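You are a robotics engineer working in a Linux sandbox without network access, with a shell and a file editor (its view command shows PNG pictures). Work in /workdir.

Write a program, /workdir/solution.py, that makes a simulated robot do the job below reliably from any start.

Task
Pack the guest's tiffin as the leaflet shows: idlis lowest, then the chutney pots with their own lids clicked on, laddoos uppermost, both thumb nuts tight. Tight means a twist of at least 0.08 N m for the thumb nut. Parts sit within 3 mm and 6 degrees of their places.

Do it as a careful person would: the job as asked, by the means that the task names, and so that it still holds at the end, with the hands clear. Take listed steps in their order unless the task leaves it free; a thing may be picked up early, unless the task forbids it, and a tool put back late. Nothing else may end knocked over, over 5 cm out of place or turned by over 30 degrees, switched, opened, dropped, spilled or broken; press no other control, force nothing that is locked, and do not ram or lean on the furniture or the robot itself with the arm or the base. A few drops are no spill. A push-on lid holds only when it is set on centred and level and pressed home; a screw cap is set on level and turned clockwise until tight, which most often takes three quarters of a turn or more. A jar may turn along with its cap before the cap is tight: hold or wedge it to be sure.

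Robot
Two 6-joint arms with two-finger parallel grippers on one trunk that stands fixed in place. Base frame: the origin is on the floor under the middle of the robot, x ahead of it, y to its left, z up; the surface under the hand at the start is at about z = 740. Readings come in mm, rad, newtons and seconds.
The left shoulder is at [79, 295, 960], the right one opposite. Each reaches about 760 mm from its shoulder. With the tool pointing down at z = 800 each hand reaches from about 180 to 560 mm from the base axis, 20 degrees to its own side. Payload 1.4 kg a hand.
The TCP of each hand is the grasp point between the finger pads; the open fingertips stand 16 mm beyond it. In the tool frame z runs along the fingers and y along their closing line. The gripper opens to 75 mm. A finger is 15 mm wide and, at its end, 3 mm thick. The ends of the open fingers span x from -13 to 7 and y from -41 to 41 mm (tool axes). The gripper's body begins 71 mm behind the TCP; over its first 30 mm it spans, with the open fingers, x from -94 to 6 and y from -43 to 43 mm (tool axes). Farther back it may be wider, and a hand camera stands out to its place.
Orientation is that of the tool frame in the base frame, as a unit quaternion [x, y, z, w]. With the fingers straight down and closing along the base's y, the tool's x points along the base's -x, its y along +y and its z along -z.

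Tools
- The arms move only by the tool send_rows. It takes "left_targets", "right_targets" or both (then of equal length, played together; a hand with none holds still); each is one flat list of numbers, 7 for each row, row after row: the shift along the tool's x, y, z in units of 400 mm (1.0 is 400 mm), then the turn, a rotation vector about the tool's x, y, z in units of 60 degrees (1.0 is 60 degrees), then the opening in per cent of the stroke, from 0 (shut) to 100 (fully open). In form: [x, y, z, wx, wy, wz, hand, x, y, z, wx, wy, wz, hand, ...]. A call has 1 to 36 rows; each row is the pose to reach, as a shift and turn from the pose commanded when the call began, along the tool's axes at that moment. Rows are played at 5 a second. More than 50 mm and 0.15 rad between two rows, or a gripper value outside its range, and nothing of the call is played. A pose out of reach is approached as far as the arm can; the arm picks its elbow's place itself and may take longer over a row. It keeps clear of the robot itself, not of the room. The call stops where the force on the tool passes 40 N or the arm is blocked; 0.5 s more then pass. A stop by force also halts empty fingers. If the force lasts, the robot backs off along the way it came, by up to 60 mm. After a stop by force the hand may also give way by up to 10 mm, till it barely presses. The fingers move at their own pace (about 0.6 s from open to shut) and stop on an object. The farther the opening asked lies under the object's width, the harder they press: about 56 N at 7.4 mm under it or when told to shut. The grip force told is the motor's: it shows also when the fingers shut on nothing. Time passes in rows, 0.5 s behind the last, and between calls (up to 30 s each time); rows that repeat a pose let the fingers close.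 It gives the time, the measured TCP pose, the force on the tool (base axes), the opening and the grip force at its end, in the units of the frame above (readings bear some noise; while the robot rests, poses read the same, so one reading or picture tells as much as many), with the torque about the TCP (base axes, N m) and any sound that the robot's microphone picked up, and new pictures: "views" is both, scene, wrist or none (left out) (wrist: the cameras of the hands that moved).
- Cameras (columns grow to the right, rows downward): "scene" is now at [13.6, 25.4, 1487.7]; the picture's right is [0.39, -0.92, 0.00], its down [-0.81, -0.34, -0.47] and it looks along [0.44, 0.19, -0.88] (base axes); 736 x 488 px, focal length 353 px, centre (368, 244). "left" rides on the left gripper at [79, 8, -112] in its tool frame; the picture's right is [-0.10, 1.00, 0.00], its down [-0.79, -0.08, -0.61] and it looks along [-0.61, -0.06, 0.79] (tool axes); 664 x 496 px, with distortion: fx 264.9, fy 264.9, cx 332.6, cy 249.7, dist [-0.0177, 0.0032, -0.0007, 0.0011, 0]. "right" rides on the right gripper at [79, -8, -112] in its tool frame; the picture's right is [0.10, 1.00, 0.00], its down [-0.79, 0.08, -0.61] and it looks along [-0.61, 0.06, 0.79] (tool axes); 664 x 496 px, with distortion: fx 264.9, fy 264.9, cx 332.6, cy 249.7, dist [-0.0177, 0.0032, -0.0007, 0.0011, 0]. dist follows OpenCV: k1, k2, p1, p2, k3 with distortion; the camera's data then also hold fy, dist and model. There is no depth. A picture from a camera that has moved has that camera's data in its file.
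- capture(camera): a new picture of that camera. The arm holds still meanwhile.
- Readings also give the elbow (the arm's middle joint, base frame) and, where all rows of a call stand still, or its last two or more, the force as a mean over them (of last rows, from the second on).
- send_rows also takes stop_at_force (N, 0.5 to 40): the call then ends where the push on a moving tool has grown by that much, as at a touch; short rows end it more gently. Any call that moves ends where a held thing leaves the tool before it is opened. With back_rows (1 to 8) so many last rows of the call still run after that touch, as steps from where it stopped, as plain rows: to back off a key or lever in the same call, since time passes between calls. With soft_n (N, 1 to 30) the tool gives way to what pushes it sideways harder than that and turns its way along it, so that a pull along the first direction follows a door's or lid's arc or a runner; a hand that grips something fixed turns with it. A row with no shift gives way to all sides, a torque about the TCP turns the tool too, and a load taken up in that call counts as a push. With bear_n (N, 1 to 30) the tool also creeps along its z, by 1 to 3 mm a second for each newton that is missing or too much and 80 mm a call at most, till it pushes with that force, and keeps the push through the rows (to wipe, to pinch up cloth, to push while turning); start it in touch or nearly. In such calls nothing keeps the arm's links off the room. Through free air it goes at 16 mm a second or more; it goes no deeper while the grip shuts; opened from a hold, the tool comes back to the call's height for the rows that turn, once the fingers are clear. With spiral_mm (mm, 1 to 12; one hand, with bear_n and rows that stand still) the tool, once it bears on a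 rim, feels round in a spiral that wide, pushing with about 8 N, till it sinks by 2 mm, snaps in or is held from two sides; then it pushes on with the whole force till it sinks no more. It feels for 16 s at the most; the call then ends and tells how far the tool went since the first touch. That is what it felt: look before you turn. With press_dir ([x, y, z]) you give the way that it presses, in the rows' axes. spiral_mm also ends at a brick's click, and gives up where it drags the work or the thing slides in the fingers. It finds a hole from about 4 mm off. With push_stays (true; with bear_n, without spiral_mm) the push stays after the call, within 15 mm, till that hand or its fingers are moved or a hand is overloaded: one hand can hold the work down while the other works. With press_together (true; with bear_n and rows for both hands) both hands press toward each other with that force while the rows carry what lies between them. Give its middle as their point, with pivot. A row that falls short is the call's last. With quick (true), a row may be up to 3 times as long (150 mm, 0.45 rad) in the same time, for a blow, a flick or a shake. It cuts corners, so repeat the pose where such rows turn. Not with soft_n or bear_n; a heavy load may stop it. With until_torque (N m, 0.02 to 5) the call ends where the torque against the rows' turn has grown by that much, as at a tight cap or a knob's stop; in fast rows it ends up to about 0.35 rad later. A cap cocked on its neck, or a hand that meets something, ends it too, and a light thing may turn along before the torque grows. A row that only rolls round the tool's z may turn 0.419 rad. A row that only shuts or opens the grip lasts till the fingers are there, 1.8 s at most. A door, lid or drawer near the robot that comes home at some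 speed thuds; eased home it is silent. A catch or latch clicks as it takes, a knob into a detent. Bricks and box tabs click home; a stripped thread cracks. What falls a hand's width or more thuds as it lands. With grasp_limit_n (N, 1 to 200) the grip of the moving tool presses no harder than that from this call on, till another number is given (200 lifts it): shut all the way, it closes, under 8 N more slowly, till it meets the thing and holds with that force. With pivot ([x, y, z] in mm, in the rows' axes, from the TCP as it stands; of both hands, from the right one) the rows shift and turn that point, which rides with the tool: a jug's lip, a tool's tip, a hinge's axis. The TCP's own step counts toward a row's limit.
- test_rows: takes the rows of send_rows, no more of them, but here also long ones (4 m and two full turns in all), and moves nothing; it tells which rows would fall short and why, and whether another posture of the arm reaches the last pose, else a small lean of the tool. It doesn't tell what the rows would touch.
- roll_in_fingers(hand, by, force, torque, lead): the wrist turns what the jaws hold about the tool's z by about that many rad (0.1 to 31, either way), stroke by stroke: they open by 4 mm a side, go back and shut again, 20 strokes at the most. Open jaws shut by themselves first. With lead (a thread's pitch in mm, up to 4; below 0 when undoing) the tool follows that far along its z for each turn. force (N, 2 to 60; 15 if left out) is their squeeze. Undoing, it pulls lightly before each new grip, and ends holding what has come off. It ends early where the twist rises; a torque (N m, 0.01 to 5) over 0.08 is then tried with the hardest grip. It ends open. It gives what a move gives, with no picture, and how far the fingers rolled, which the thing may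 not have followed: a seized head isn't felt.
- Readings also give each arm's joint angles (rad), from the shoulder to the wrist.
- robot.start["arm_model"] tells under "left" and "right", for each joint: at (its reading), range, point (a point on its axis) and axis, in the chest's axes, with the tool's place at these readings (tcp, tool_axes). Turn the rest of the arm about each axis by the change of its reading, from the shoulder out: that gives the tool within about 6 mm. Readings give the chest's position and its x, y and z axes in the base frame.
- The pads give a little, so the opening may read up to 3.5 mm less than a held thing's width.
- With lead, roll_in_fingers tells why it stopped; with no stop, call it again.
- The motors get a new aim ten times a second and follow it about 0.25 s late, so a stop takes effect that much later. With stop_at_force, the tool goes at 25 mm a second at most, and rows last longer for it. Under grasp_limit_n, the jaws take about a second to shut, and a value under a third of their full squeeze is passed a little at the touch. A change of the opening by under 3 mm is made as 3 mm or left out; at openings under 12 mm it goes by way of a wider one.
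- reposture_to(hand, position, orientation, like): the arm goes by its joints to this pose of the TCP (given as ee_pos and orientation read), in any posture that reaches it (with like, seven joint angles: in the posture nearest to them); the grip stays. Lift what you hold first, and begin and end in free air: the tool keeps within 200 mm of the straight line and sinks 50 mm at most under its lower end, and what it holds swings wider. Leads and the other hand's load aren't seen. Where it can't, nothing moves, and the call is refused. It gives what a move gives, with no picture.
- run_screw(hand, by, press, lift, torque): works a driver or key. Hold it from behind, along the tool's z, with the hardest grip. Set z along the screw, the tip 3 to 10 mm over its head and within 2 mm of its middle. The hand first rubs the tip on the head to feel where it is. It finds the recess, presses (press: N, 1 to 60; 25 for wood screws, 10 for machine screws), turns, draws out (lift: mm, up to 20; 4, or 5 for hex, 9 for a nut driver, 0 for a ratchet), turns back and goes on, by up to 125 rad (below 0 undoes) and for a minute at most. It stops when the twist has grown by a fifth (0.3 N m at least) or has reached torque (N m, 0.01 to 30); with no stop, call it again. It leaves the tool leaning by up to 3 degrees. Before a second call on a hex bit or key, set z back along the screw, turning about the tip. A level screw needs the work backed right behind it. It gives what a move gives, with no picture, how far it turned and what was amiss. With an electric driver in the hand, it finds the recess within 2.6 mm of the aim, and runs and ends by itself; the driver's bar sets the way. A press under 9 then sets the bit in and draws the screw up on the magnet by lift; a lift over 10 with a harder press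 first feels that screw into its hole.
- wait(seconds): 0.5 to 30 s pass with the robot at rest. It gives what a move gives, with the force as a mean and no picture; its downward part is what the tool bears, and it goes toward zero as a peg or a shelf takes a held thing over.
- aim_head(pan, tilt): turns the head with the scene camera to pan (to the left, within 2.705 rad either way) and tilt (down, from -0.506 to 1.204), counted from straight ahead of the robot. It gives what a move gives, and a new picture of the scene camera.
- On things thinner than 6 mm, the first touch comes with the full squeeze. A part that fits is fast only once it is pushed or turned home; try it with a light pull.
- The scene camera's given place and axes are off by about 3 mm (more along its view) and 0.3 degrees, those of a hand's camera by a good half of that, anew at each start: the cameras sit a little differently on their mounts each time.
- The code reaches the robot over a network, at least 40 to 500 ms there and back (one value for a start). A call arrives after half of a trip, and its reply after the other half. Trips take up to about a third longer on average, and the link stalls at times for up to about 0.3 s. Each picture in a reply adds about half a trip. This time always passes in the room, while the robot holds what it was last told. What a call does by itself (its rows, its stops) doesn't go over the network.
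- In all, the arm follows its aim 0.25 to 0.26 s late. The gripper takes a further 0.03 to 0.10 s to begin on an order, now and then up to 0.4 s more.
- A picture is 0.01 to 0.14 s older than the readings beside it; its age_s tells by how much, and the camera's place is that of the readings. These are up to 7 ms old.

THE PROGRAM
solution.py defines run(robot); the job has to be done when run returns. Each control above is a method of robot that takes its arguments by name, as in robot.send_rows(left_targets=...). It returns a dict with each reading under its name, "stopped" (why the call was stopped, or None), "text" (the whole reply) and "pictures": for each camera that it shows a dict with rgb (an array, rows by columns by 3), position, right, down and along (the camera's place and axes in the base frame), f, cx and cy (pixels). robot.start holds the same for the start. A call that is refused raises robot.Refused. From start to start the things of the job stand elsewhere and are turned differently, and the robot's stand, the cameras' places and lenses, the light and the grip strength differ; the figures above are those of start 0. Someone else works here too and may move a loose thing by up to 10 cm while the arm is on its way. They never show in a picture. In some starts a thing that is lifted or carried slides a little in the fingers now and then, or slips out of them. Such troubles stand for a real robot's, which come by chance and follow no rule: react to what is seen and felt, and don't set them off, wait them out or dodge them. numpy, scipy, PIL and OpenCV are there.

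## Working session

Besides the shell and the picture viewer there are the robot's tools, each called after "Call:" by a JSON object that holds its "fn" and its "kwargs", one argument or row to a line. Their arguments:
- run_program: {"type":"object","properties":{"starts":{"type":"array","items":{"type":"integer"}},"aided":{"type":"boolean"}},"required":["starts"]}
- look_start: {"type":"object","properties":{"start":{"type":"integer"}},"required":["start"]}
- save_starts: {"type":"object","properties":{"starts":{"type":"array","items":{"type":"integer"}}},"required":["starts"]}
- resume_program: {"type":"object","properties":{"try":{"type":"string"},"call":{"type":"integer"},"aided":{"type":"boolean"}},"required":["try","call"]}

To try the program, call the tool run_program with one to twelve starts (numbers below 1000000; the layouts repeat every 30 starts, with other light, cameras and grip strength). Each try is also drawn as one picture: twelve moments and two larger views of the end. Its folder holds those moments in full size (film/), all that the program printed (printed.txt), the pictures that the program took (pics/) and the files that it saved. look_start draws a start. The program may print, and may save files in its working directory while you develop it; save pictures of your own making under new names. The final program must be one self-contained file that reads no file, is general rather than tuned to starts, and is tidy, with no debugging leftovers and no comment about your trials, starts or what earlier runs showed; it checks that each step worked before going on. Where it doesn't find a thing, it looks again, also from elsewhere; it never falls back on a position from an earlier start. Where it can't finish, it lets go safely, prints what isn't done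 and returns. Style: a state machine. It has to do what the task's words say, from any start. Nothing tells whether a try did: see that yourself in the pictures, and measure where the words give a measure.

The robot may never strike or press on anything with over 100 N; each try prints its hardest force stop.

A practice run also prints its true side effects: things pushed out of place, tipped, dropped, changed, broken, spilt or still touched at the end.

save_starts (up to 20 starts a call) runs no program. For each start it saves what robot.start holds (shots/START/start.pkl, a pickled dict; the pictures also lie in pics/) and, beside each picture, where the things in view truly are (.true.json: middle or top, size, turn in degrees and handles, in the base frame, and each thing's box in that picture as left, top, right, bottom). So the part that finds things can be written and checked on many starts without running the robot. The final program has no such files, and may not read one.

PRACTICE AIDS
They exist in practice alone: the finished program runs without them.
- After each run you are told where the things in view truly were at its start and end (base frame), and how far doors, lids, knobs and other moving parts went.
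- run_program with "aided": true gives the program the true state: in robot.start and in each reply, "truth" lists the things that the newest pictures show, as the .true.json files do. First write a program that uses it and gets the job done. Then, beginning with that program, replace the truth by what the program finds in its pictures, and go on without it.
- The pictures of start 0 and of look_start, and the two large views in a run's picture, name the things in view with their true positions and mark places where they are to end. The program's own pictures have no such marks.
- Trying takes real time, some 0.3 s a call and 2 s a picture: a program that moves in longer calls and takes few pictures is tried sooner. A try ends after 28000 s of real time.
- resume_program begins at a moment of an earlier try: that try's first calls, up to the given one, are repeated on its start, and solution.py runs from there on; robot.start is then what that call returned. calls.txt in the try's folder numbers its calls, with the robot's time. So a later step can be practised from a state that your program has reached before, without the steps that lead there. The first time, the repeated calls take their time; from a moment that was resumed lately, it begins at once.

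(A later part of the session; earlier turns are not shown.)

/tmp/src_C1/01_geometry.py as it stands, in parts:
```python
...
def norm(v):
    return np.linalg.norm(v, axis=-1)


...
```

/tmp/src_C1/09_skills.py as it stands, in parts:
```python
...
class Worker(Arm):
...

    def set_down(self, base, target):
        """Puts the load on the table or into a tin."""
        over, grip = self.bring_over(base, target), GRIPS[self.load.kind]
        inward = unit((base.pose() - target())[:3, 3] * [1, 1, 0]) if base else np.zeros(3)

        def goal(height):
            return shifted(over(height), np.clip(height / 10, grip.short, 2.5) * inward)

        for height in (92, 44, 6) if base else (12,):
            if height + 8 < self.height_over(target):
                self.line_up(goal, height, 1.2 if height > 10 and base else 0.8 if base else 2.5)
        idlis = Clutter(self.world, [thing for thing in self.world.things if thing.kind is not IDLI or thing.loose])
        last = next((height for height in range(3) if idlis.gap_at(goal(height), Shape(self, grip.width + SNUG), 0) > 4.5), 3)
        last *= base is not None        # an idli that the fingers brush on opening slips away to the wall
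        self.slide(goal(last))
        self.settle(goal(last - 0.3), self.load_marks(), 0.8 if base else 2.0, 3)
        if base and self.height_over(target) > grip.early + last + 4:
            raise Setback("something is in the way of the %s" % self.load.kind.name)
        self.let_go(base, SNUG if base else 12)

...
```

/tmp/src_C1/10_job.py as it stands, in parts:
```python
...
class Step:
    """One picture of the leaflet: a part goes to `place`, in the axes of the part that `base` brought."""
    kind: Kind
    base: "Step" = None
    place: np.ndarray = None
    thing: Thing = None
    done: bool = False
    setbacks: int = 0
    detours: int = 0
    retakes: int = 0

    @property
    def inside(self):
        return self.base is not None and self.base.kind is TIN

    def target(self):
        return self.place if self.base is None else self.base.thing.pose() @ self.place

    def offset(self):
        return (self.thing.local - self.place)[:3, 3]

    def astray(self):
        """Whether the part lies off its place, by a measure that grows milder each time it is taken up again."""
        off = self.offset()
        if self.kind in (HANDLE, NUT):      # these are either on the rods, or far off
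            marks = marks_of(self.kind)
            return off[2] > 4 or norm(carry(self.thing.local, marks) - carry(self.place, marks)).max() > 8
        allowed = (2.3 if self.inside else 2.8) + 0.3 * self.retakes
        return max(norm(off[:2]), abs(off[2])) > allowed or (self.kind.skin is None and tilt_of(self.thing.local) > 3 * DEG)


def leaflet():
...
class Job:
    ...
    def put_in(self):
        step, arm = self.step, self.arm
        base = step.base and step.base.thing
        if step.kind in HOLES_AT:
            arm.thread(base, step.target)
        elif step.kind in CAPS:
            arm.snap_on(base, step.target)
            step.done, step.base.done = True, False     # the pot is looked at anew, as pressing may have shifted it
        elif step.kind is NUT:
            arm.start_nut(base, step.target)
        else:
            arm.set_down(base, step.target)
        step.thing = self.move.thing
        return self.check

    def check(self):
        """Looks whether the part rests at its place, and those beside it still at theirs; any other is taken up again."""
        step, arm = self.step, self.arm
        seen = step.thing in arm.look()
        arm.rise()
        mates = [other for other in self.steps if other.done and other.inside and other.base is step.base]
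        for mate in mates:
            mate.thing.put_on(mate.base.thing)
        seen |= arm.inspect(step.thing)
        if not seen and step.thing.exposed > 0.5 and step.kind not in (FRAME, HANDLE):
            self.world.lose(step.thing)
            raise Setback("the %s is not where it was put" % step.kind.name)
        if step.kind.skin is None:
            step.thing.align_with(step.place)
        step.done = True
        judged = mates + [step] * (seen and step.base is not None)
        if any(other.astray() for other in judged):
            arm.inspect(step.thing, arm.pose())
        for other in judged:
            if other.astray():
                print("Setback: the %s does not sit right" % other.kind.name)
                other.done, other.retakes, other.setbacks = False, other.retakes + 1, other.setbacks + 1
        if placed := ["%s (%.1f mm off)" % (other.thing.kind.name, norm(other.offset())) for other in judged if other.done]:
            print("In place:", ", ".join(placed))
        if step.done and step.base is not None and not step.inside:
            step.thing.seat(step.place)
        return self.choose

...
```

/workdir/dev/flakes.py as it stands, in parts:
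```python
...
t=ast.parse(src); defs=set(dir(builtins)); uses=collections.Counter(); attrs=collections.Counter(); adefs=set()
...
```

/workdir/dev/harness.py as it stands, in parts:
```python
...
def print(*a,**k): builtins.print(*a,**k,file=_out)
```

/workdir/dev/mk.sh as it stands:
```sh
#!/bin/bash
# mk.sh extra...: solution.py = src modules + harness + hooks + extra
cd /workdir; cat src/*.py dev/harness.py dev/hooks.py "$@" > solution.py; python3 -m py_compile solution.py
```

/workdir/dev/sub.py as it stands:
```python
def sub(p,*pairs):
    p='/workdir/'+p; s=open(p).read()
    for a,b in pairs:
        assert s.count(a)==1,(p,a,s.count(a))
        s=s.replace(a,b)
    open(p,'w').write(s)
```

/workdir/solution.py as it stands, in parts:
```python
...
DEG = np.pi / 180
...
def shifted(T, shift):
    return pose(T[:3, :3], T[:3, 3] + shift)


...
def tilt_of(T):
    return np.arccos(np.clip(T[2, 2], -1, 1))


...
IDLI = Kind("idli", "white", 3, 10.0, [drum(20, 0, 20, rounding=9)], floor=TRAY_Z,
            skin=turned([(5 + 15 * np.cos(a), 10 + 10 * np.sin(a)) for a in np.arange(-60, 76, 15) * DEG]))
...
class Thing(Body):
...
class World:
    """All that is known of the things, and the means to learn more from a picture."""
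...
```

```bash
cd /workdir; cat dev/hooks.py | head -150; grep -n "pot" runs/031_start120/out.txt | cut -c1-220 | head -60
```

```text
# ---- dev hooks: overlays on each look, truth comparisons, saved states
DEV=dict(robot=None,job=None,tag=''); T0=time.time()
LAYOUTS={0: [457, 213], 1: [508, 150], 2: [467, 232], 3: [435, 156], 4: [458, 129], 5: [468, 86], 6: [480, 104], 7: [468, 173], 8: [478, 124], 9: [564, 114], 10: [527, 169], 11: [475, 99], 12: [475, 140], 13: [398, 170], 14: [460, 140], 15: [444, 85], 16: [415, 172], 17: [524, 80], 18: [377, 207], 19: [460, 124], 20: [474, 154], 21: [491, 67], 22: [487, 2], 23: [552, 132], 24: [375, 240], 25: [425, 240], 26: [503, 164], 27: [505, 156], 28: [534, -5], 29: [488, 124]}
def layout(robot):
    f=[t for t in robot.start.get('truth',[]) if t['name']=='tiffin frame']
    return min(LAYOUTS,key=lambda s:norm(np.array(LAYOUTS[s])-f[0]['centre'][:2])) if f else None
def skip(job,*kinds):
    job.steps[:]=[s for s in job.steps if s.kind not in kinds]
_follow=World.follow
LOOKS={}
def follow(self,picture,camera,*a,**k):
    import io
    room,self.room=self.room,None; b=io.BytesIO(); _P(b).dump((self,camera,picture.white,DEV.get('width'))); self.room=room; open('raw/%04d.look'%DEV['robot'].n,'wb').write(b.getvalue())
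    f=_follow(self,picture,camera,*a,**k); DEV['last']=(picture,camera,f); return f
World.follow=follow
def cmp(th):
    c=carry(th.pose(),[0,0,th.kind.height/2]); T=[t for t in DEV['robot'].truth if th.kind in (NAMES.get(t['name']),CLOSED.get(NAMES.get(t['name']))) or th.kind.name==t['name']]
    if not T: return ''
    t=min(T,key=lambda t:norm(c-t['centre']))
    return '' if norm(c-t['centre'])>30 else ' | truth %s yaw %d tilt %d z %s'%(np.array(t['centre']),t['yaw'],t['tilt'],t['foot_top_z'])
_look=Arm.look
def look(self,*a,**k):
    before=self.load.local if self.load else None; DEV['width']=self.width
    f=_look(self,*a,**k); p,cam,_=DEV['last']; n=self.robot.n
    overlay(p,cam,self.world.things,'o_%04d_%s.jpg'%(n,DEV['tag']),f)
    job=DEV['job']; th=self.load or (job.move.thing if job.move else None); o=''
    if th:
        o=' %s %s %s'%(th.kind.name+' (rim)'*(th.kind is STANDING_NUT),'%.2f/%.2f'%(f[th].support,f[th].seen) if th in f else 'UNSEEN',show(th.pose()))+cmp(th)
        if self.load: t=twist_between(before,th.local); o+=' inhand '+str(np.r_[t[:3]/DEG,t[3:]].round(1))
    d=[t.kind.name for t in self.world.things if t.doubted and t.loose]
    print('  #%d look %d%s'%(n,len(f),o),*(['doubted',d] if d else []))
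    return f
Arm.look=look
_settle=Arm.settle
def settle(self,goal,marks,*a,**k):
    m=self.miss(goal,marks); n=self.robot.n; r=_settle(self,goal,marks,*a,**k); print('    settle %.1f -> %.1f (%d)'%(m,r,self.robot.n-n)); return r
Arm.settle=settle
_sf=Arm.set_fingers
def set_fingers(self,opening,*a,**k):
    r=_sf(self,opening,*a,**k); print('    #%d fingers %.1f -> %.1f  F %.1f'%(self.robot.n,opening,self.width,r[self.side+'_grip_force'])); return r
Arm.set_fingers=set_fingers
_astray=Step.astray
def astray(self):
    print('   RESULT' if self is DEV.get('step') else '   mate',self.kind.name,show(self.thing.local),'off',twist_between(self.place,self.thing.local)[3:].round(1)); return _astray(self)
Step.astray=astray
_twist=Worker.twist
def twist(self,nut,poses):
    t,s=_twist(self,nut,poses); print('    stroke %.0f %s turns %.2f z %.1f'%(t/DEG,s,nut.turns,nut.local[2,3]-NUT_SEAT)); return t,s
Worker.twist=twist
_probing=Worker.probing
def probing(self,goal,*p):
    if any(p): print('    probe',p)
    return _probing(self,goal,*p)
Worker.probing=probing
_attempt=Job.attempt
def attempt(self,state):
    def traced():
        try: return state()
        except Setback: raise
        except Exception: print('Error',traceback.format_exc()); raise
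    DEV['step']=self.step.base if self.step and self.step.kind in CAPS else self.step
    return _attempt(self,traced)
Job.attempt=attempt
def dev_run(robot,job,state,stop=lambda job,name:False):
    DEV.update(robot=robot,job=job)
    try:
        while state is not None:
            name=state.__name__; st=job.step; k=job.steps.index(st) if st else 99; DEV['tag']='%d%s'%(k,name); t0=time.process_time()
            if name in ('choose',): save_state(robot,job,DEV['tag'])
            if stop(job,name): break
            print('#%d == %s step %d %s'%(robot.n,name,k,st and st.kind.name))
            state=job.attempt(state)
            if name=='choose' and job.move and state in (job.fetch,job.drag): m=job.move; print('   plan',m.arm.side,m.thing.kind.name,show(m.thing.pose()),'pitch %.0f'%(pitch_of(m.grasp)/DEG),'to',show(m.spot if m.spot is not None else job.step.target()),'%.1fs'%(time.process_time()-t0))
    except Exception:
        print(traceback.format_exc())
    finally:
        robot.save(); print('END clock',robot.log[-1][2].get('clock'),'cpu %.0f'%time.process_time(),'real %.0f'%(time.time()-T0))
def resume(robot,path):
    robot=Logged(robot); job=load_state(robot,path)
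    return robot,job
def run(robot):
    robot=Logged(robot); job=Job(robot); dev_run(robot,job,job.survey)
14:   plan right red pot lid [235.6  19.1 740. ] yaw -0.4 tilt 0.0 pitch 0 to [ 355. -165.  740.] yaw 0.0 tilt 0.0 1.0s
17:  #29 look 7 red pot lid 0.79/1.00 [235.6  19.1 740. ] yaw -0.4 tilt 0.0
18:  #31 look 5 red pot lid 0.88/1.00 [235.5  19.1 740. ] yaw -0.5 tilt 0.0
22:  #36 look 5 red pot lid 0.94/0.65 [234.   18.1 752.7] yaw -0.4 tilt 0.6 inhand [-0.4  0.1  0.  -0.2  0.2 -0.1]
24:  #38 look 8 red pot lid 1.00/0.65 [ 355.2 -163.   791.8] yaw -0.1 tilt 0.7 inhand [ 0.3  0.8 -0.   0.1  0.1 -0.2]
25:  #40 look 8 red pot lid 1.00/0.65 [ 355.2 -164.   753.5] yaw -0.1 tilt 0.2 inhand [-0.2 -0.2 -0.  -0.1  0.   0.1]
28:  #45 look 8 red pot lid 0.96/1.00 [ 354.8 -165.1  740. ] yaw 0.2 tilt 0.0
```

```bash
cd /workdir; cat > dev/offs.py <<'EOF'
import re,glob,numpy as np,collections
rows=[]
for f in sorted(glob.glob('runs/0*/out.txt')):
    n=int(f[5:8])
    if n<27: continue
    step=None;arm=None
    for l in open(f):
        m=re.match(r'#(\d+) == (\w+) step (\d+) (.*)',l)
        if m: step=int(m.group(3)); kind=m.group(4); state=m.group(2); call=int(m.group(1))
        m=re.match(r'\s+plan (\w+) (.*?) \[',l)
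        if m: arm=m.group(1); carried=m.group(2)
        m=re.match(r'\s+RESULT (.*?) \[(.*?)\].*off \[(.*?)\]',l)
        if m and m.group(1) in('idli','laddoo','green pot','red pot'):
            loc=np.array(m.group(2).split(),float); off=np.array(m.group(3).split(),float)
            place=loc-off; r=place[:2]/np.linalg.norm(place[:2]); t=np.array([-r[1],r[0]])
            row=(f[5:-8],call,step,m.group(1),carried,arm,off[:2]@r,off[:2]@t)
            if rows and rows[-1][:2]==row[:2]: rows[-1]=row
            else: rows.append(row)
by=collections.defaultdict(list)
for r in rows: by[(r[3],r[4])].append(r[6:])
for k,v in by.items():
    v=np.array(v); d=np.linalg.norm(v,axis=1); ok=d<5
    print(k,len(v),'mean rad/tan',v[ok].mean(0).round(2),'sd',v[ok].std(0).round(2),'>2.3: %.2f >3: %.2f >5: %.2f'%((d>2.3).mean(),(d>3).mean(),(d>5).mean()))
# retakes
print('retakes')
for a,b in zip(rows,rows[1:]):
    if a[0]==b[0] and a[3]==b[3] and (a[2]==b[2] or 'closed' in b[4]) and np.hypot(*a[6:])>2.2 and 'lid' not in b[4]: print(a[0],a[3],a[4],'|',b[4],a[5],b[5],np.round(a[6:],1),np.round(b[6:],1))
import pickle; pickle.dump(rows,open('/tmp/offs.pkl','wb'))
EOF
python dev/offs.py; grep -n "RING\|^GRIPS\|SNUG =" src/03_shapes.py src/07_planning.py; sed -n '/^class Grip/,/^def /p' src/07_planning.py src/03_shapes.py
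```

```text
('idli', 'idli') 145 mean rad/tan [0.06 0.24] sd [1.47 0.93] >2.3: 0.16 >3: 0.08 >5: 0.00
('green pot', 'green pot') 33 mean rad/tan [0.11 0.  ] sd [0.85 0.97] >2.3: 0.09 >3: 0.00 >5: 0.00
('red pot', 'red pot') 32 mean rad/tan [-0.12 -0.32] sd [1.1  0.87] >2.3: 0.00 >3: 0.00 >5: 0.00
('green pot', 'green pot lid') 30 mean rad/tan [0.05 0.04] sd [0.82 1.16] >2.3: 0.10 >3: 0.03 >5: 0.00
('red pot', 'red pot lid') 29 mean rad/tan [-0.07 -0.59] sd [1.22 1.19] >2.3: 0.17 >3: 0.00 >5: 0.00
('laddoo', 'laddoo') 110 mean rad/tan [-0.22  0.08] sd [0.87 0.58] >2.3: 0.02 >3: 0.01 >5: 0.00
('green pot', 'closed green pot') 3 mean rad/tan [ 0.03 -0.2 ] sd [1.22 0.45] >2.3: 0.00 >3: 0.00 >5: 0.00
('red pot', 'closed red pot') 4 mean rad/tan [-0.42 -0.55] sd [0.15 0.92] >2.3: 0.00 >3: 0.00 >5: 0.00
retakes
029_start84 green pot green pot lid | closed green pot left left [ 1.3 -2.7] [ 1.7 -0.3]
029_start84 red pot red pot lid | closed red pot left left [-2.7  0. ] [-0.4  0.7]
029_start84 laddoo laddoo | laddoo left left [-2.6  0.4] [ 0.4 -0.5]
029_start88 green pot green pot lid | closed green pot right right [ 0.4 -2.6] [-0.4 -0.7]
029_start88 laddoo laddoo | laddoo right right [3.2 0.6] [ 1.8 -0.6]
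030_start102 idli idli | idli right right [2.9 1.1] [0.7 0.9]
030_start105 idli idli | idli right right [3.5 0.5] [0.4 0.6]
030_start105 green pot green pot | green pot right right [-0.3  2.3] [0.1 0.5]
030_start105 red pot red pot lid | closed red pot right right [ 0.6 -2.2] [-0.6 -1.7]
030_start109 idli idli | idli right right [-0.6 -2.3] [ 0.7 -0.4]
030_start90 idli idli | idli right right [ 4.2 -0.6] [ 4.7 -1.3]
030_start91 idli idli | idli right right [4.  1.1] [ 2.8 -0.6]
030_start91 idli idli | idli right right [ 2.8 -0.6] [ 0.3 -1. ]
030_start91 idli idli | idli right right [2.5 0.2] [2.8 0.3]
030_start91 idli idli | idli right right [2.8 0.3] [2.7 0.6]
030_start96 idli idli | idli right right [2.6 2. ] [1.5 1.4]
030_start98 idli idli | idli right right [ 2.7 -0.7] [3.1 1. ]
030_start98 idli idli | idli right right [3.1 1. ] [2.2 0.6]
030_start98 red pot red pot lid | closed red pot right right [ 1.4 -2.4] [-0.5 -0.1]
032_start172 green pot green pot | green pot right right [2.8 0.2] [1.1 0. ]
032_start172 green pot green pot lid | closed green pot right right [3.  0.2] [-1.2  0.4]
032_start173 red pot red pot lid | closed red pot right right [ 0.2 -2.6] [-0.2 -1.1]
src/03_shapes.py:16:IDLI_RING, POT_RING, LADDOO_RING = 26.0, 23.0, 26.5     # of their places, from the middle of a tin
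src/07_planning.py:11:SNUG = 4                # by which the fingers open around a thing inside a tin
src/07_planning.py:34:GRIPS = {FRAME: Grip(ROD_TOP - 28, 12, 6, 24, 200, weight=3.3), TIN: Grip(TIN_TOP - 12, 12, 3, 20, 200, weight=0.8),
src/07_planning.py:43:DRAG_RINGS = {LID: [arc(0, LID_TOP, radius, spacing=8)[:, :3] for radius in (27, 40)],
src/07_planning.py:357:        for rank, ring in enumerate(DRAG_RINGS.get(thing.kind, [])):
src/07_planning.py:388:TIGHT_WAYS = np.array([[pose(tool_axes(yaw * DEG, -8 * DEG), IDLI_RING * heading(angle * DEG) + z * UP) for z in (30, 200)]
class Grip:
    """How a kind of part is taken."""
    height: float       # of the pinch above the part's foot
    depth: float        # of the fingertips below the pinch
    width: float        # of the part between the fingers
    gap: float          # how much wider the fingers come
    force: float
    weight: float = 0.2
    inset: float = 7.0  # of the pinch from the fingers' straight edge
    give: float = 0.0   # how far it may be set down out of level and still settle
    early: float = 0.0  # how far above its place in a tin it is let go
    short: float = 0.0  # and how much nearer the tin's middle, as it rolls outward


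GRIPS = {FRAME: Grip(ROD_TOP - 28, 12, 6, 24, 200, weight=3.3), TIN: Grip(TIN_TOP - 12, 12, 3, 20, 200, weight=0.8),
         LID: Grip(KNOB_TOP - 8, 7, 2 * KNOB_RADIUS, 18, 50), HANDLE: Grip(GRIP_Z, 9, 2 * GRIP_RADIUS, 18, 50),
         IDLI: Grip(10.5, 4.5, 40, 12, 1.5, inset=5.5, give=17 * DEG, early=6, short=1.5),
         LADDOO: Grip(16, 4.5, 32, 12, 1.5, inset=5.5, give=9 * DEG, early=3, short=0.5),
         NUT: Grip(8, 5, 23, 14, 28), STANDING_NUT: Grip(12, 6, 23, 14, 28),
         **{pot: Grip(21, 6, 36, 14, 14) for pot in POTS},
         **{cap: Grip(6.5, 4.5, 40, 14, 14) for cap in CAPS},
         **{pot: Grip(CAP_SEAT + 6.5, 4.5, 40, 14, 14) for pot in CLOSED.values()}}
# Rings on which a fingertip can bear on a part to draw it along, the surest first.
DRAG_RINGS = {LID: [arc(0, LID_TOP, radius, spacing=8)[:, :3] for radius in (27, 40)],
              HANDLE: [np.array([[x, 0, STRIP_TOP] for x in (-52, 52)])],
              **{cap: [arc(0, cap.height, 1)[:, :3]] for cap in CAPS}}


def pinch_point(grip, pitch):
```

```bash
cd /workdir; export OMP_NUM_THREADS=1; cat > /tmp/e.py <<'EOF'
import sys; sys.path.insert(0,'dev')
from sub import sub
sub('src/10_job.py',
('''    retakes: int = 0

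''','''    retakes: int = 0
    aim: tuple = (0.0, 0.0, 0.0)    # how far beside its place the part is let go

'''),
('''        allowed = (2.3 if self.inside else 2.8) + 0.3 * self.retakes
        return max(norm(off[:2]), abs(off[2])) > allowed or (self.kind.skin is None and tilt_of(self.thing.local) > 3 * DEG)
''','''        allowed = 2.3 + 0.05 * self.retakes ** 2 if self.inside else 2.8 + 0.3 * self.retakes
        return max(norm(off[:2]), abs(off[2])) > allowed or (self.kind.skin is None and tilt_of(self.thing.local) > 3 * DEG)

    def reject(self):
        """Has the part taken up again; if that has been in vain before, it is aimed a little the other way."""
        if self.retakes:
            self.aim = np.clip(self.aim - 0.5 * self.offset() * [1, 1, 0], -1.2, 1.2)
        self.done, self.retakes, self.setbacks = False, self.retakes + 1, self.setbacks + 1
'''),
('''                other.done, other.retakes, other.setbacks = False, other.retakes + 1, other.setbacks + 1
''','''                other.reject()
'''),
('''            arm.set_down(base, step.target)
''','''            arm.set_down(base, step.target, step.target()[:3, :3] @ step.aim)
'''))
sub('src/09_skills.py',
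('''    def set_down(self, base, target):
        """Puts the load on the table or into a tin."""
''','''    def set_down(self, base, target, aim=0.0):
        """Puts the load on the table or into a tin, shifted by `aim` from its target."""
'''),
('''np.clip(height / 10, grip.short, 2.5) * inward)''','''np.clip(height / 10, grip.short, 2.5) * inward + aim)'''))
EOF
python /tmp/e.py; cat src/*.py > solution.py; python dev/flakes.py; awk 'length>130' solution.py | wc -l; cat dev/smoke.py | head -40; python - <<'EOF'
import sys; sys.path.insert(0,'/workdir')
from solution import *
st=leaflet(); s=st[2]
w=World(); t=Thing(w.belief,IDLI); t.local=shifted(s.place,[2,-3,0.2]); s.thing=t
for i in range(7):
    print(s.retakes,s.astray(),s.aim, np.eye(3)@s.aim); s.reject()
print(shifted(np.eye(4), 1.5*np.zeros(3)+0.0)[:3,3])
EOF
for d in runs/035* runs/032* runs/028*; do echo $d $(stat -c %y $d/pics/000_scene.png | cut -c12-19) $(stat -c %y $d/calls.txt | cut -c12-19) $(tail -1 $d/out.txt 2>/dev/null); done
```

```text
undefined []
unused ['_']
long lines 0 total 2721
0
# whole state machine on an ideal robot without pictures: catches crashes and planning dead ends
import sys,traceback,os
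from dry30 import *
class Fake:
    class Refused(Exception): pass
    def __init__(s,job): s.job=job; s.clock=0; s.T={a.side:a.chain.tool for a in job.arms}; s.w={a.side:75. for a in job.arms}; s.n=0
    def send_rows(s,**k):
        side='left' if 'left_targets' in k else 'right'; arm=[a for a in s.job.arms if a.side==side][0]
        rows=np.array(k[side+'_targets']).reshape(-1,7); assert len(rows)<=36; o=s.T[side]; last=o; stopped=None; s.n+=1
        for r in rows:
            T=o@pose(rot(r[3:6]*60*DEG),r[:3]*400); t=twist_between(last,T); assert norm(t[3:])<50 and norm(t[:3])<0.15,(t,); last=T
            if np.isnan(arm.chain.solve(T)).any(): print('OUT OF REACH',T[:3,3]); break
            s.T[side]=T
        s.clock+=0.2*len(rows)+0.5+0.4
        if 'until_torque' in k and s.job.step.thing.turns>6.1: s.T[side]=blend(o,last,0.1); stopped='the torque grew by the amount asked'
        w=rows[-1,6]*.75
        if w<1:
            th=arm.load or (s.job.move.thing if s.job.move else s.job.step.thing); w=GRIPS[th.kind].width if s.state!='drag' else 0
        s.w[side]=w; T=s.T[side]; q=np.zeros(7); q[Chain.MOVING]=arm.chain.solve(T)
        return {'stopped':stopped,'text':'heard: snap',side+'_orientation':Rotation.from_matrix(T[:3,:3]).as_quat(),side+'_ee_pos':T[:3,3],side+'_width':w,side+'_joint angles':q}
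def look(self,least=0):
    self.play([self.command]); return {t:None for t in self.world.things}
Arm.look=look
_put=Thing.put_on
def put_on(self,base):
    _put(self,base)
    if base is not None and self.kind.skin is None: self.local=self.local.copy(); self.local[2,3]=job.step.place[2,3]
Thing.put_on=put_on
def complete(job):
    w=job.world
    for th in list(w.missing):
        th.local=pose(np.eye(3),[0,0,th.kind.floor]); th.local=plan_aside(w,job.arms[1:],th,pose(np.eye(3),[330,-40,740]))[0]; w.missing.remove(th); w.things.append(th); print('added',th.kind.name)
for s in sys.argv[1:]:
    job=made(int(s)); complete(job); r=Fake(job); job.robot=r
    for a in job.arms: a.robot=r
    state=job.choose; o=[]; t0=time.time()
    while state:
        r.state=state.__name__; st=job.step
        def traced(state=state):
            try: return state()
0 True (0.0, 0.0, 0.0) [0. 0. 0.]
1 True (0.0, 0.0, 0.0) [0. 0. 0.]
2 True [-1.   1.2  0. ] [-1.   1.2  0. ]
3 True [-1.2  1.2  0. ] [-1.2  1.2  0. ]
4 True [-1.2  1.2  0. ] [-1.2  1.2  0. ]
5 True [-1.2  1.2  0. ] [-1.2  1.2  0. ]
6 False [-1.2  1.2  0. ] [-1.2  1.2  0. ]
[0. 0. 0.]
runs/035_start206 00:00:00 00:00:00
runs/035_start207 00:00:00 00:00:00
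runs/035_start208 00:00:00 00:00:00
runs/035_start209 00:00:00 00:00:00
runs/035_start210 00:00:00 00:00:00
runs/035_start211 00:00:00 00:00:00
runs/032_start155 00:00:00 00:00:00 END clock 2271.7 cpu 170 real 3666
runs/032_start170 00:00:00 00:00:00 END clock 2381.1 cpu 212 real 3851
runs/032_start171 00:00:00 00:00:00 END clock 2395.3 cpu 190 real 3826
runs/032_start172 00:00:00 00:00:00 END clock 2560.9 cpu 182 real 4068
runs/032_start173 00:00:00 00:00:00 END clock 2600.8 cpu 187 real 3895
runs/032_start174 00:00:00 00:00:00 END clock 2338.7 cpu 196 real 3611
runs/028_start15 00:00:00 00:00:00 END clock 80.1 cpu 13 real 132
runs/028_start16 00:00:00 00:00:00 END clock 2.1 cpu 1 real 5
runs/028_start17 00:00:00 00:00:00 END clock 73.6 cpu 12 real 120
runs/028_start18 00:00:00 00:00:00 END clock 80.6 cpu 13 real 132
runs/028_start21 00:00:00 00:00:00 END clock 76.2 cpu 12 real 118
runs/028_start24 00:00:00 00:00:00 END clock 73.9 cpu 15 real 127
runs/028_start25 00:00:00 00:00:00 END clock 2.1 cpu 1 real 5
runs/028_start27 00:00:00 00:00:00 END clock 73.3 cpu 12 real 119
runs/028_start28 00:00:00 00:00:00 END clock 72.4 cpu 11 real 114
```

```bash
cd /workdir; export OMP_NUM_THREADS=1; cp solution.py /tmp/clean.py; sh dev/mk.sh >/dev/null 2>&1; (cd dev; timeout 200 python smoke.py 3 2>&1 | tail -5 | cut -c1-900); cat src/*.py > solution.py; cmp solution.py /tmp/clean.py; md5sum solution.py; rm -rf /tmp/src_C2; cp -r src /tmp/src_C2
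```

```text
Not done: putting in the thumb nut
Not done: tightening a thumb nut
Not done: tightening a thumb nut

start 3 clock 192 calls 92 cpu 20
425ab114b8c976c917b8c8941a76952b  solution.py
```

```bash
cd /workdir; export OMP_NUM_THREADS=1; sh dev/mk.sh >/dev/null 2>&1; (cd dev; sed -n 40,60p smoke.py; timeout 200 python smoke.py 3 2>&1 | head -40 | cut -c1-300); cat src/*.py > solution.py
```

```text
            try: return state()
            except Setback: raise
            except Exception: traceback.print_exc(); raise
        if r.state not in('choose','check','fetch'): print(r.state,st and st.kind.name,'%.0f'%r.clock,end='; ',flush=True)
        if r.state=='search': break
        state=job.attempt(traced)
    print('\nstart',s,'clock %.0f calls %d cpu %.0f'%(r.clock,r.n,time.time()-t0))
added red pot lid
set_aside frame 23; set_aside frame 59; put_in frame 103; put_in tin 157; Setback: no clear way for the left hand
recover tin 157; set_aside tin 164; Setback: no clear way for the left hand
recover tin 164; set_aside tin 165; Setback: no clear way for the left hand
recover tin 165; set_aside tin 166; Setback: no clear way for the left hand
recover tin 166; set_aside tin 167; Setback: no clear way for the left hand
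recover tin 167; set_aside tin 168; Setback: no clear way for the left hand
recover tin 168; set_aside tin 169; Setback: no clear way for the left hand
recover tin 169; set_aside tin 170; Setback: no clear way for the left hand
recover tin 170; set_aside tin 171; Setback: no clear way for the left hand
recover tin 171; set_aside tin 172; Setback: no clear way for the left hand
recover tin 172; set_aside tin 173; Setback: no clear way for the left hand
finish tin 173; Not done: putting in the tin
Not done: putting in the idli
Not done: putting in the idli
Not done: putting in the idli
Not done: putting in the tin
Not done: putting in the green pot
Not done: putting in the red pot
Not done: putting in the green pot lid
Not done: putting in the red pot lid
Not done: putting in the tin
Not done: putting in the laddoo
Not done: putting in the laddoo
Not done: putting in the laddoo
Not done: putting in the laddoo
Not done: putting in the lid
Not done: putting in the handle
Not done: putting in the thumb nut
Not done: putting in the thumb nut
Not done: tightening a thumb nut
Not done: tightening a thumb nut

start 3 clock 192 calls 92 cpu 19
```

```bash
cd /workdir; sed -n '/^class Shape/,$p' src/07_planning.py; sed -n '/^def made/,/^def /p' dev/dry30.py
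```

```text
def made(s,off=0):
    r=R(); r.start=pickle.load(open(f'/workdir/shots/{s}/start.pkl','rb')); job=Job(r); w=job.world
    for t in things(s):
        k=NAMES.get(t['name']); th=next((m for m in w.missing if m.kind is k),None)
        if th: w.missing.remove(th); w.things.append(th); th.local=pose(rot_z(t['yaw']*DEG),[*t['centre'][:2],k.floor])
    p=job.head.picture(r.start); w.discover(p,job.head.camera,w.missing,0.6) if w.missing else 0
    w.room.take_in(p,job.head.camera.pose()); w.room.bare|=~plan_view(p,job.head.camera.pose(),745)[1]&(PLAN[...,0]>200)&(PLAN[...,0]<640)&(PLAN[...,1]<640); w.room.work_out(w.things)
    for a in job.arms: a.linkage.errors=a.linkage.errors.copy(); a.linkage.errors[3]=off*DEG
    return job
def dry(job):
```

```bash
cd /workdir; sed -n '44,345p' src/07_planning.py
```

```text
              HANDLE: [np.array([[x, 0, STRIP_TOP] for x in (-52, 52)])],
              **{cap: [arc(0, cap.height, 1)[:, :3]] for cap in CAPS}}


def pinch_point(grip, pitch):
    """The point between the fingers at which they hold a part."""
    inset = grip.inset * (1 - 0.35 * pitch)
    return np.array([FINGER_X - inset, 0, FINGER_END - (grip.depth - inset * np.sin(pitch)) / np.cos(pitch)])


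def grasps(kind):
    """Tool poses in a part's axes, by family; those of a family differ only by the part's symmetry."""
    grip = GRIPS[kind]
    if kind is TIN:
        holds = [((TIN_RADIUS - 2) * heading(a), a + side * 90 * DEG)
                 for a in np.arange(60, 121, 10) * DEG for side in (1, -1)]
    elif kind is FRAME:
        holds = [(ROD_X * heading(0), side * a) for a in np.arange(70, 111, 20) * DEG for side in (1, -1)]
    else:
        holds = [(np.zeros(3), yaw) for yaw in (np.arange(0, 180, 15) * DEG if kind is LID else [0.0])]
    families, pitches = [], PITCHES if kind.skin is None or kind.food else [*PITCHES, *BACKWARD]
    for (point, yaw), pitch, roll in itertools.product(holds, pitches, (0, 20, -20, 35, -35) if kind is HANDLE else [0]):
        R = rot([roll * DEG, 0, 0]) @ tool_axes(yaw, pitch)
        families.append(symmetries(kind) @ pose(R, point + grip.height * UP - R @ pinch_point(grip, pitch_of(R))))
    return np.array(families)


def symmetries(kind):
    step = 180 if kind.skin is None or kind is STANDING_NUT else 5 if kind.food else 10
    return np.array([pose(rot_z(a), np.zeros(3)) for a in np.arange(0, 360, step) * DEG])


def pinch_of(kind, grasp):
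    """The point of a part (its own axes) at which a grasp pinches it."""
    return carry(grasp, pinch_point(GRIPS[kind], pitch_of(grasp)))


def pitch_of(tool):
    return np.arccos(np.clip(-tool[..., 2, 2], -1, 1))


class Clutter:
    """All that a hand has to stay clear of."""

    FAR = 25.0

    def __init__(self, world, without=(), stand=None):
        """Leaves some things out, and takes the frame to be at its future stand if that is given."""
        self.room = world.room
        drums = []
        for thing in world.things:
            if thing not in without and not thing.held:
                nudge = 1.5 if thing.kind.food and not thing.loose else 0.0     # which does packed food no harm
                placed = stand if thing.kind is FRAME and stand is not None else thing.pose()
                for x, bore, radius, low, high, rounding in thing.kind.drums:
                    foot = carry(placed, [x, 0, 0])
                    drums.append([*foot[:2], bore, radius - nudge, foot[2] + low, foot[2] + high, rounding])
        self.drums = np.array(drums).reshape(-1, 7)
        self.rods = np.array([[x, y, z] for x, y, _, radius, low, high, _ in drums if radius == ROD_RADIUS
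                              for z in np.arange(high - ROD_RADIUS, low, -4)])

    def gap(self, points, table=TABLE_Z):
        """The least distance from these points to anything."""
        least = min(self.FAR, points[:, 2].min() - table, self.room.gaps(points).min())
        points = points[points[:, 2] < self.drums[:, 5].max(initial=0) + self.FAR]
        if not len(points):
            return least
        low, high = points.min(axis=0) - self.FAR, points.max(axis=0) + self.FAR
        reach = self.drums[:, 3:4]
        near = np.all((self.drums[:, :2] + reach > low[:2]) & (self.drums[:, :2] - reach < high[:2]), axis=1)
        for x, y, bore, radius, foot, top, rounding in self.drums[near & (self.drums[:, 5] > low[2])]:
            px, py, pz = points[points[:, 2] < top + least].T
            if len(px):
                r = np.hypot(px - x, py - y)
                side = np.maximum(r - radius, bore - r) + rounding
                up = np.maximum(pz - top, foot - pz) + rounding
                outside = np.hypot(np.maximum(side, 0), np.maximum(up, 0))
                least = min(least, (outside + np.minimum(np.maximum(side, up), 0)).min() - rounding)
        return least

    def gap_at(self, tool, shape, table=TABLE_Z, enough=-np.inf):
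        """The same for an arm at a pose.  The rods are so thin that they could pass between its points."""
        gap = shape.distances(tool, self.rods).min() - ROD_RADIUS - ROD_ROOM if len(self.rods) else self.FAR
        return gap if gap < enough else min(gap, self.gap(carry(tool, shape.points), table))

    def gap_along(self, poses, shape, table=TABLE_Z, enough=-np.inf):
        least = self.FAR
        for T in poses:
            least = min(least, self.gap_at(T, shape, table, enough))
            if least < enough:
                break
        return least


def straight(start, end, spacing):
    twist = twist_between(start, end)
    count = int(max(norm(twist[3:]), 100 * norm(twist[:3])) / spacing) + 1
    return np.array([nudged(start, twist * k / count) for k in range(count + 1)])


def corners(width):
    """The outermost points of the gripper's body, the fingers' roots and the camera, as columns."""
    body = [[x, side * y, -62, 1] for x, y in ((-94, 43), (6, max(43, width / 2 + 27))) for side in (1, -1)]
    return np.array(body + [[98, 0, -120, 1], [98, 0, -94, 1]], float).T


def strain(hand, poses, width=0.0):
    """The cost of working near the arm's limits at these poses; endless beyond them."""
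    leeway = hand.chain.leeway(hand.linkage.postures(poses)).min(axis=(0, 1))
    x, _, z, _ = np.moveaxis(poses @ corners(width), -2, 0)
    room = np.minimum(np.maximum(x - KEEP_AHEAD, z - KEEP_ABOVE), 4 * (z - TABLE_Z - 7)).min(axis=(0, -1))
    cost = 3 * np.clip(1 - leeway / 0.25, 0, 1) ** 2 + 15 * np.clip(1 - room / 32, 0, 1) ** 2
    return np.where((leeway > LEEWAY) & (room > 0), cost, np.inf)


def crowding(gap):
    """The cost of passing something at this distance."""
    return np.inf if gap < BRUSHING else 12 * np.exp(-gap / 2.5)


def cheapest(costs, extra):
    """The least of costs[i] + extra(i) with its index; extra is dear to work out and never negative."""
    best = (np.inf, None)
    for i in np.argsort(costs):
        if costs[i] >= best[0] - 0.2:
            break
        best = min(best, (costs[i] + extra(i), i), key=lambda pair: pair[0])
    return best


def hover_over(tools, loose):
    """Where the fingers start their way in: along themselves, but straight down into the tiffin."""
    hovers = tools.copy()
    hovers[..., :3, 3] += 10 * UP - HOVER * (tools[..., :3, 2] if loose else -UP)
    return hovers


def best_pick(hand, clutter, thing, tools):
    """Of these tool poses, the best to come in to and to lift a thing from: cost and index."""
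    grip, hovers = GRIPS[thing.kind], hover_over(tools, thing.loose)
    shape, tops = Shape(hand, grip.width + (grip.gap if thing.loose else SNUG)), hovers.copy()
    if not thing.loose:
        tops[:, 2, 3] = tools[:, 2, 3] + rise_over(clutter, thing.pose())
    costs = strain(hand, np.array([tools, tops]), shape.width)
    for other, failed in thing.failed_grasps:
        if other is hand:
            costs += 6 * (np.abs(tools[:, :3] - failed[:3]) / [0.3, 0.3, 0.3, 15] < 1).all(axis=(1, 2))
    return cheapest(costs, lambda i: crowding(clutter.gap_along(straight(tools[i], hovers[i], 20), shape, TABLE_Z - 8, BRUSHING)))


def best_place(hand, clutter, kind, tools, rise, extra=0.0):
    """Of these tool poses, the best to come straight down to from `rise` above: cost and index."""
    tops = tools.copy()
    tops[:, 2, 3] += rise
    shape = Shape(hand, GRIPS[kind].width + SNUG)
    return cheapest(strain(hand, np.array([tools, tops])) + extra,
                    lambda i: crowding(clutter.gap_at(tools[i], shape, TABLE_Z - 8, BRUSHING)))


def rise_over(clutter, place):
    """How far over its place a part must be to be clear of all around it."""
    near = norm(clutter.drums[:, :2] - place[:2, 3]) - clutter.drums[:, 3] < 100
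    return max(clutter.drums[near, 5].max(initial=TABLE_Z) + 14 - place[2, 3], 30.0)


def leaned(tools, lean, foot):
    """Tool poses turned along the closing line about a part's foot (tool axes), on which it will rock back."""
    R = rot([0, -lean, 0])
    return tools @ pose(R, foot - R @ foot)


def plan_place(hand, clutter, kind, place, in_hand):
    """Cost and the part's pose for letting it go at `place` as it sits in the hand."""
    packing = place[2, 3] > TRAY_Z + 0.5
    level = shifted(place, packing * GRIPS[kind].early * UP) @ symmetries(kind) @ inverse(in_hand)
    leans, give = np.arange(-16, 17, 4) * DEG, GRIPS[kind].give
    leans = leans[np.abs(leans) <= max(give, 0 if packing else 13 * DEG)]     # on the table, as a last resort
    tools = np.concatenate([leaned(level, lean, in_hand[:3, 3]) for lean in leans])
    extra = np.repeat(np.abs(leans) / (5 * DEG) + 20 * (np.abs(leans) > give), len(level))
    extra += packing * np.maximum(pitch_of(tools) - STEEP_VIEW, 0) / (2 * DEG)
    cost, index = best_place(hand, clutter, kind, tools, rise_over(clutter, place), extra)
    return cost, None if index is None else tools[index] @ in_hand


class Transfer:
    """How one hand can best bring one of some like things to a place."""

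    def __init__(self, hand, world, things, place):
        kind, before, after = things[0].kind, Clutter(world), Clutter(world, without=things)
        families = grasps(kind)
        backward, rolled, _ = families[:, 0, 2, :3].T
        self.hand, self.slants = hand, pitch_of(families[:, 0]) / (20 * DEG) + 18 * np.abs(rolled) + 2.5 * (backward > 0.1)
        self.placing = functools.cache(lambda i: plan_place(hand, after, kind, place, inverse(families[i][0]))[0])
        picks = {}

        def both_ends_cost(i):
            picks[i] = min(((*best_pick(hand, before, thing, thing.pose() @ families[i]), thing) for thing in things),
                           key=lambda pick: pick[0])
            return picks[i][0] + self.placing(i) if np.isfinite(picks[i][0]) else np.inf

        self.cost, best = cheapest(self.slants, both_ends_cost)
        self.thing = self.grasp = None      # the grasp is the tool's pose in the thing's axes
        if np.isfinite(self.cost):
            self.thing, self.grasp = picks[best][2], families[best][picks[best][1]]

    def ideal_cost(self):
        """The cost if the thing lay where this hand could take it as it likes."""
        return cheapest(self.slants, self.placing)[0]


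def lifted(hand, T, height):
    """T raised to a height, and drawn toward the shoulder as far as the arm's reach demands."""
    inward = np.r_[hand.chain.base[:2] - T[:2, 3], 0]
    poses = np.array([shifted(T, max(height - T[2, 3], 0) * UP + share * inward) for share in np.arange(0, 0.6, 0.02)])
    reached = np.isfinite(strain(hand, poses[None]))
    return poses[np.argmax(reached)] if reached.any() else T


def swing(hand, start, end, spacing=12.0):
    """The tool's way between two poses when all joints turn evenly."""
    first, last = hand.chain.solve(np.array([start, end]))
    count = int(max(norm(end[:3, 3] - start[:3, 3]), 150 * np.abs(last - first).max()) / spacing) + 1
    return np.array([start] + [hand.chain.forward(first + (last - first) * k / count) for k in range(1, count)] + [end])


def plan_route(hand, clutter, start, goal, shape):
    """Legs from start to goal, as low as they are clear, or else round a corner; None if there is no way."""
    if np.isnan(q := hand.chain.solve(np.array([start, goal]))).any():
        return None
    ends, middle = min(clutter.gap_at(T, shape) for T in (start, goal)), hand.chain.forward(q.mean(axis=0))
    turnings = np.array([shifted(middle, way * heading(a * DEG) + (850 - middle[2, 3]) * UP)
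                         for way in (100, 200) for a in range(0, 360, 45)])
    routes = [(height, []) for height in (0, 830, 870, 910, 935, 955, 985, 1020, 1060)]
    routes += [(850, [turning]) for turning in turnings[np.isfinite(strain(hand, turnings[None], shape.width))]]
    best, best_gap = None, 3.0
    for height, via in routes:
        if best_gap >= (8 if via else 17):
            break
        stops = [lifted(hand, start, height), *via, lifted(hand, goal, height)]
        up, down = straight(start, stops[0], 12.0), straight(stops[-1], goal, 12.0)
        across = [swing(hand, *pair) for pair in itertools.pairwise(stops)]
        upright = min(clutter.gap_along(leg[1:-1], shape) for leg in (up, down))
        gap = min(clutter.gap_along(np.concatenate(across), shape, enough=best_gap), upright + max(8, 18 - ends))
        if gap > best_gap and upright > min(ends, 3.0) - 3.0:
            best, best_gap = [up, *across, down], gap
    return best


def plan_view_of(hand, clutter, point, tried):
    """A pose from which the hand's camera looks steeply down on a point, unlike those already tried."""
    poses, costs = [], []
    for yaw, slant, way in itertools.product(np.arange(0, 360, 20) * DEG, np.array([0, 5, 12, 20, 28, 36]) * DEG,
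                                             (170, 210, 250, 290, 330)):
        R = tool_axes(yaw, slant - 12 * DEG)
        eye = point + way * (np.cos(slant) * UP - np.sin(slant) * heading(yaw))
        poses.append(pose(R, eye - R @ hand.camera.local[:3, 3]))
        costs.append(slant / (4 * DEG) + way / 80 + norm(twist_between(hand.pose(), poses[-1])[:3])
                     + sum(5.0 for view in tried if view[:3, 1] @ R[:, 1] > 0.6))
    cost, index = cheapest(costs + strain(hand, np.array([poses])),
                           lambda i: crowding(clutter.gap_at(poses[i], hand.shape()) - 10))
    return poses[index] if np.isfinite(cost) else None


def astride(yaw, pitch):
    """The tool's pose for turning a nut whose foot is at the origin."""
    R, grip = tool_axes(yaw, pitch), GRIPS[NUT]
    return pose(R, grip.height * UP - R @ pinch_point(grip, pitch))


def plan_stroke(hand, clutter, seat):
    """The longest clockwise row of such poses by which a hand can turn a nut down to its seat."""
    shape, strokes = Shape(hand, GRIPS[NUT].width + NUT_PLAY), [[]]
    for pitch in PITCHES[:4]:
        tools = [astride(yaw, pitch) for yaw in np.arange(360, 0, -10) * DEG]
        placed = np.array([[shifted(tool, seat + height * UP) for tool in tools] for height in (0, 25)])
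        clear = [cost < 2.5 and clutter.gap_at(tool, shape) > 2.5 for tool, cost in zip(placed[0], strain(hand, placed))]
        rows = itertools.groupby(zip(2 * tools, 2 * clear), lambda pair: pair[1])
        strokes += [[tool for tool, _ in row] for free, row in rows if free]
    return max(strokes, key=len)


def table_spots(xs, ys, yaws, floors=(TABLE_Z,)):
    return np.array([pose(rot_z(yaw), at) for *at, yaw in itertools.product(xs, ys, floors, yaws)])


def spot_gaps(world, thing, spots):
    """For each spot, how far a thing set down there lies within the bare table, and from each other thing."""
    rim = thing.kind.bulk[thing.kind.bulk[:, 2] == 0]
    points = rim @ spots[:, :3, :3].transpose(0, 2, 1) + spots[:, None, :3, 3]
    gaps = {}
    for other in world.things:
        if other is not thing and not other.held:
            theirs = [(carry(other.pose(), [x, 0, 0])[:2], radius) for x, _, radius, *_ in other.kind.drums]
            gaps[other] = np.min([norm(spots[:, :2, 3] + x * spots[:, :2, 0] - at) - radius - reach
                                  for x, _, radius, *_ in thing.kind.drums for at, reach in theirs], axis=0)
    return world.room.free(points).min(axis=1), gaps


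def remoteness(hands, spots):
    """The cost of working at these spots with all of these hands."""
    way = np.max([norm(spots[:, :2, 3] - hand.chain.base[:2]) for hand in hands], axis=0)
    return np.maximum(way - 400, 0) / 12 + np.maximum(310 - spots[:, 0, 3], 0) / 8
```

```bash
cd /workdir; export OMP_NUM_THREADS=1; sh dev/mk.sh >/dev/null 2>&1; cd dev; sed 's/^for s in sys.argv\[1:\]:/import solution as SS\n_pr=plan_route\ndef pr(hand,clutter,start,goal,shape):\n    r=_pr(hand,clutter,start,goal,shape)\n    if r is None:\n        print("\\nNOROUTE",show(start),show(goal),hand.chain.solve(np.array([start,goal])).round(2),[round(clutter.gap_at(T,shape),1) for T in (start,goal)], "load",show(hand.load.pose()))\n        for h in (870,955,1020):\n            a,b=lifted(hand,start,h),lifted(hand,goal,h)\n            for nm,leg in (("up",straight(start,a,12.)),("across",swing(hand,a,b)),("down",straight(b,goal,12.))): print(h,nm,[round(float(clutter.gap_at(T,shape))) for T in leg])\n        print([(t.kind.name,show(t.pose())) for t in job.world.things if t.kind.skin is None]); sys.exit()\n    return r\nArm.go.__globals__["plan_route"]=pr\nfor s in sys.argv[1:]:/' smoke.py > smoke2.py; timeout 200 python smoke2.py 3 2>&1 | head -40 | cut -c1-600; cd ..; cat src/*.py > solution.py
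```

```text
added red pot lid
set_aside frame 23; set_aside frame 59; put_in frame 103; put_in tin 157; Traceback (most recent call last):
  File "/workdir/dev/smoke2.py", line 52, in traced
    try: return state()
                ~~~~~^^
  File "/workdir/src/10_job.py", line 286, in put_in
    arm.thread(base, step.target)
    ~~~~~~~~~~^^^^^^^^^^^^^^^^^^^
  File "/workdir/src/09_skills.py", line 156, in thread
    over = self.bring_over(frame, target)
  File "/workdir/src/09_skills.py", line 90, in bring_over
    self.go(goal(rise_over(clutter, planned)))
    ~~~~~~~^^^^^^^^^^^^^^^^^^^^^^^^^^^^^^^^^^^
  File "/workdir/src/08_arm.py", line 106, in go
    legs = plan_route(self, Clutter(self.world), self.pose(), goal, self.shape())
  File "/workdir/dev/smoke2.py", line 38, in pr
    print("\nNOROUTE",show(start),show(goal),hand.chain.solve(np.array([start,goal])).round(2),[round(clutter.gap_at(T,shape),1) for T in (start,goal)], "load",show(hand.load.pose()))
                      ^^^^
NameError: name 'show' is not defined
Setback: name 'show' is not defined
recover tin 157; set_aside tin 164; Traceback (most recent call last):
  File "/workdir/dev/smoke2.py", line 52, in traced
    try: return state()
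                ~~~~~^^
  File "/workdir/src/10_job.py", line 278, in set_aside
    self.arm.set_down(None, lambda: self.move.spot)
    ~~~~~~~~~~~~~~~~~^^^^^^^^^^^^^^^^^^^^^^^^^^^^^^
  File "/workdir/src/09_skills.py", line 135, in set_down
    over, grip = self.bring_over(base, target), GRIPS[self.load.kind]
                 ~~~~~~~~~~~~~~~^^^^^^^^^^^^^^
  File "/workdir/src/09_skills.py", line 90, in bring_over
    self.go(goal(rise_over(clutter, planned)))
    ~~~~~~~^^^^^^^^^^^^^^^^^^^^^^^^^^^^^^^^^^^
  File "/workdir/src/08_arm.py", line 106, in go
    legs = plan_route(self, Clutter(self.world), self.pose(), goal, self.shape())
  File "/workdir/dev/smoke2.py", line 38, in pr
    print("\nNOROUTE",show(start),show(goal),hand.chain.solve(np.array([start,goal])).round(2),[round(clutter.gap_at(T,shape),1) for T in (start,goal)], "load",show(hand.load.pose()))
                      ^^^^
NameError: name 'show' is not defined
Setback: name 'show' is not defined
```

```bash
cd /workdir/dev; export OMP_NUM_THREADS=1; sed -i 's/^_pr=plan_route/_pr=plan_route\nshow=lambda T:(T[:3,3].round().tolist(),round(yaw_of(T)\/DEG),round(pitch_of(T)\/DEG))/' smoke2.py; timeout 200 python smoke2.py 3 2>&1 | head -40 | cut -c1-700
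```

```text
added red pot lid
set_aside frame 23; set_aside frame 59; put_in frame 103; put_in tin 157; 
NOROUTE ([503.0, 449.0, 798.0], -160, 17) ([353.0, 27.0, 956.0], 110, 16) [[-0.33  0.8   1.43  0.62  1.57  0.02]
 [ 0.74  0.42  1.4   1.07  1.44 -0.46]] [np.float64(14.6), np.float64(16.5)] load ([522.0, 402.0, 762.0], 0, 179)
870 up [15, 18, 16, 14, 12, 5, 4]
870 across [4, 18, 13, 6, 0, -3, -1, 1, 4, 6, 12, 15, 20, 20, 25, 25, 25, 25, 25, 25, 25, 25, 25, 25, 25, 25, 25, 25, 25, 25, 21, 14, 9, 5, 6, 8, 10, 13, 17]
870 down [17, 17]
955 up [15, 18, 17, 14, 14, 7, 4, 4, -1, -3, -3, -3, -5, -5, -5]
955 across [-5, 9, 23, 25, 25, 25, 25, 25, 25, 25, 25, 25, 25, 25, 25, 25, 25, 25, 25, 25, 25, 25, 25, 25, 25, 25, 25, 25, 25, 25, 25, 21, 17, 15, 15, 15, 15, 15, 17]
955 down [17, 17]
1020 up [15, 18, 16, 15, 11, 7, 6, 0, 0, 0, -2, -1, -2, -3, -3, -5, -4, -4, -6, -6]
1020 across [-6, 10, 24, 25, 25, 25, 25, 25, 25, 25, 25, 25, 25, 25, 25, 25, 25, 25, 25, 25, 25, 25, 25, 25, 25, 25, 25, 25, 25, 25, 25, 25, 25, 25, 25, 25, 25, 25]
1020 down [25, 25, 25, 25, 25, 25, 17]
[('frame', ([307.0, 9.0, 740.0], 90, 180)), ('tin', ([345.0, 352.0, 740.0], -79, 180)), ('tin', ([306.0, 572.0, 740.0], 40, 180)), ('tin', ([522.0, 402.0, 762.0], 0, 179)), ('lid', ([619.0, 566.0, 740.0], 96, 180)), ('handle', ([269.0, 218.0, 740.0], -2, 180))]
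```

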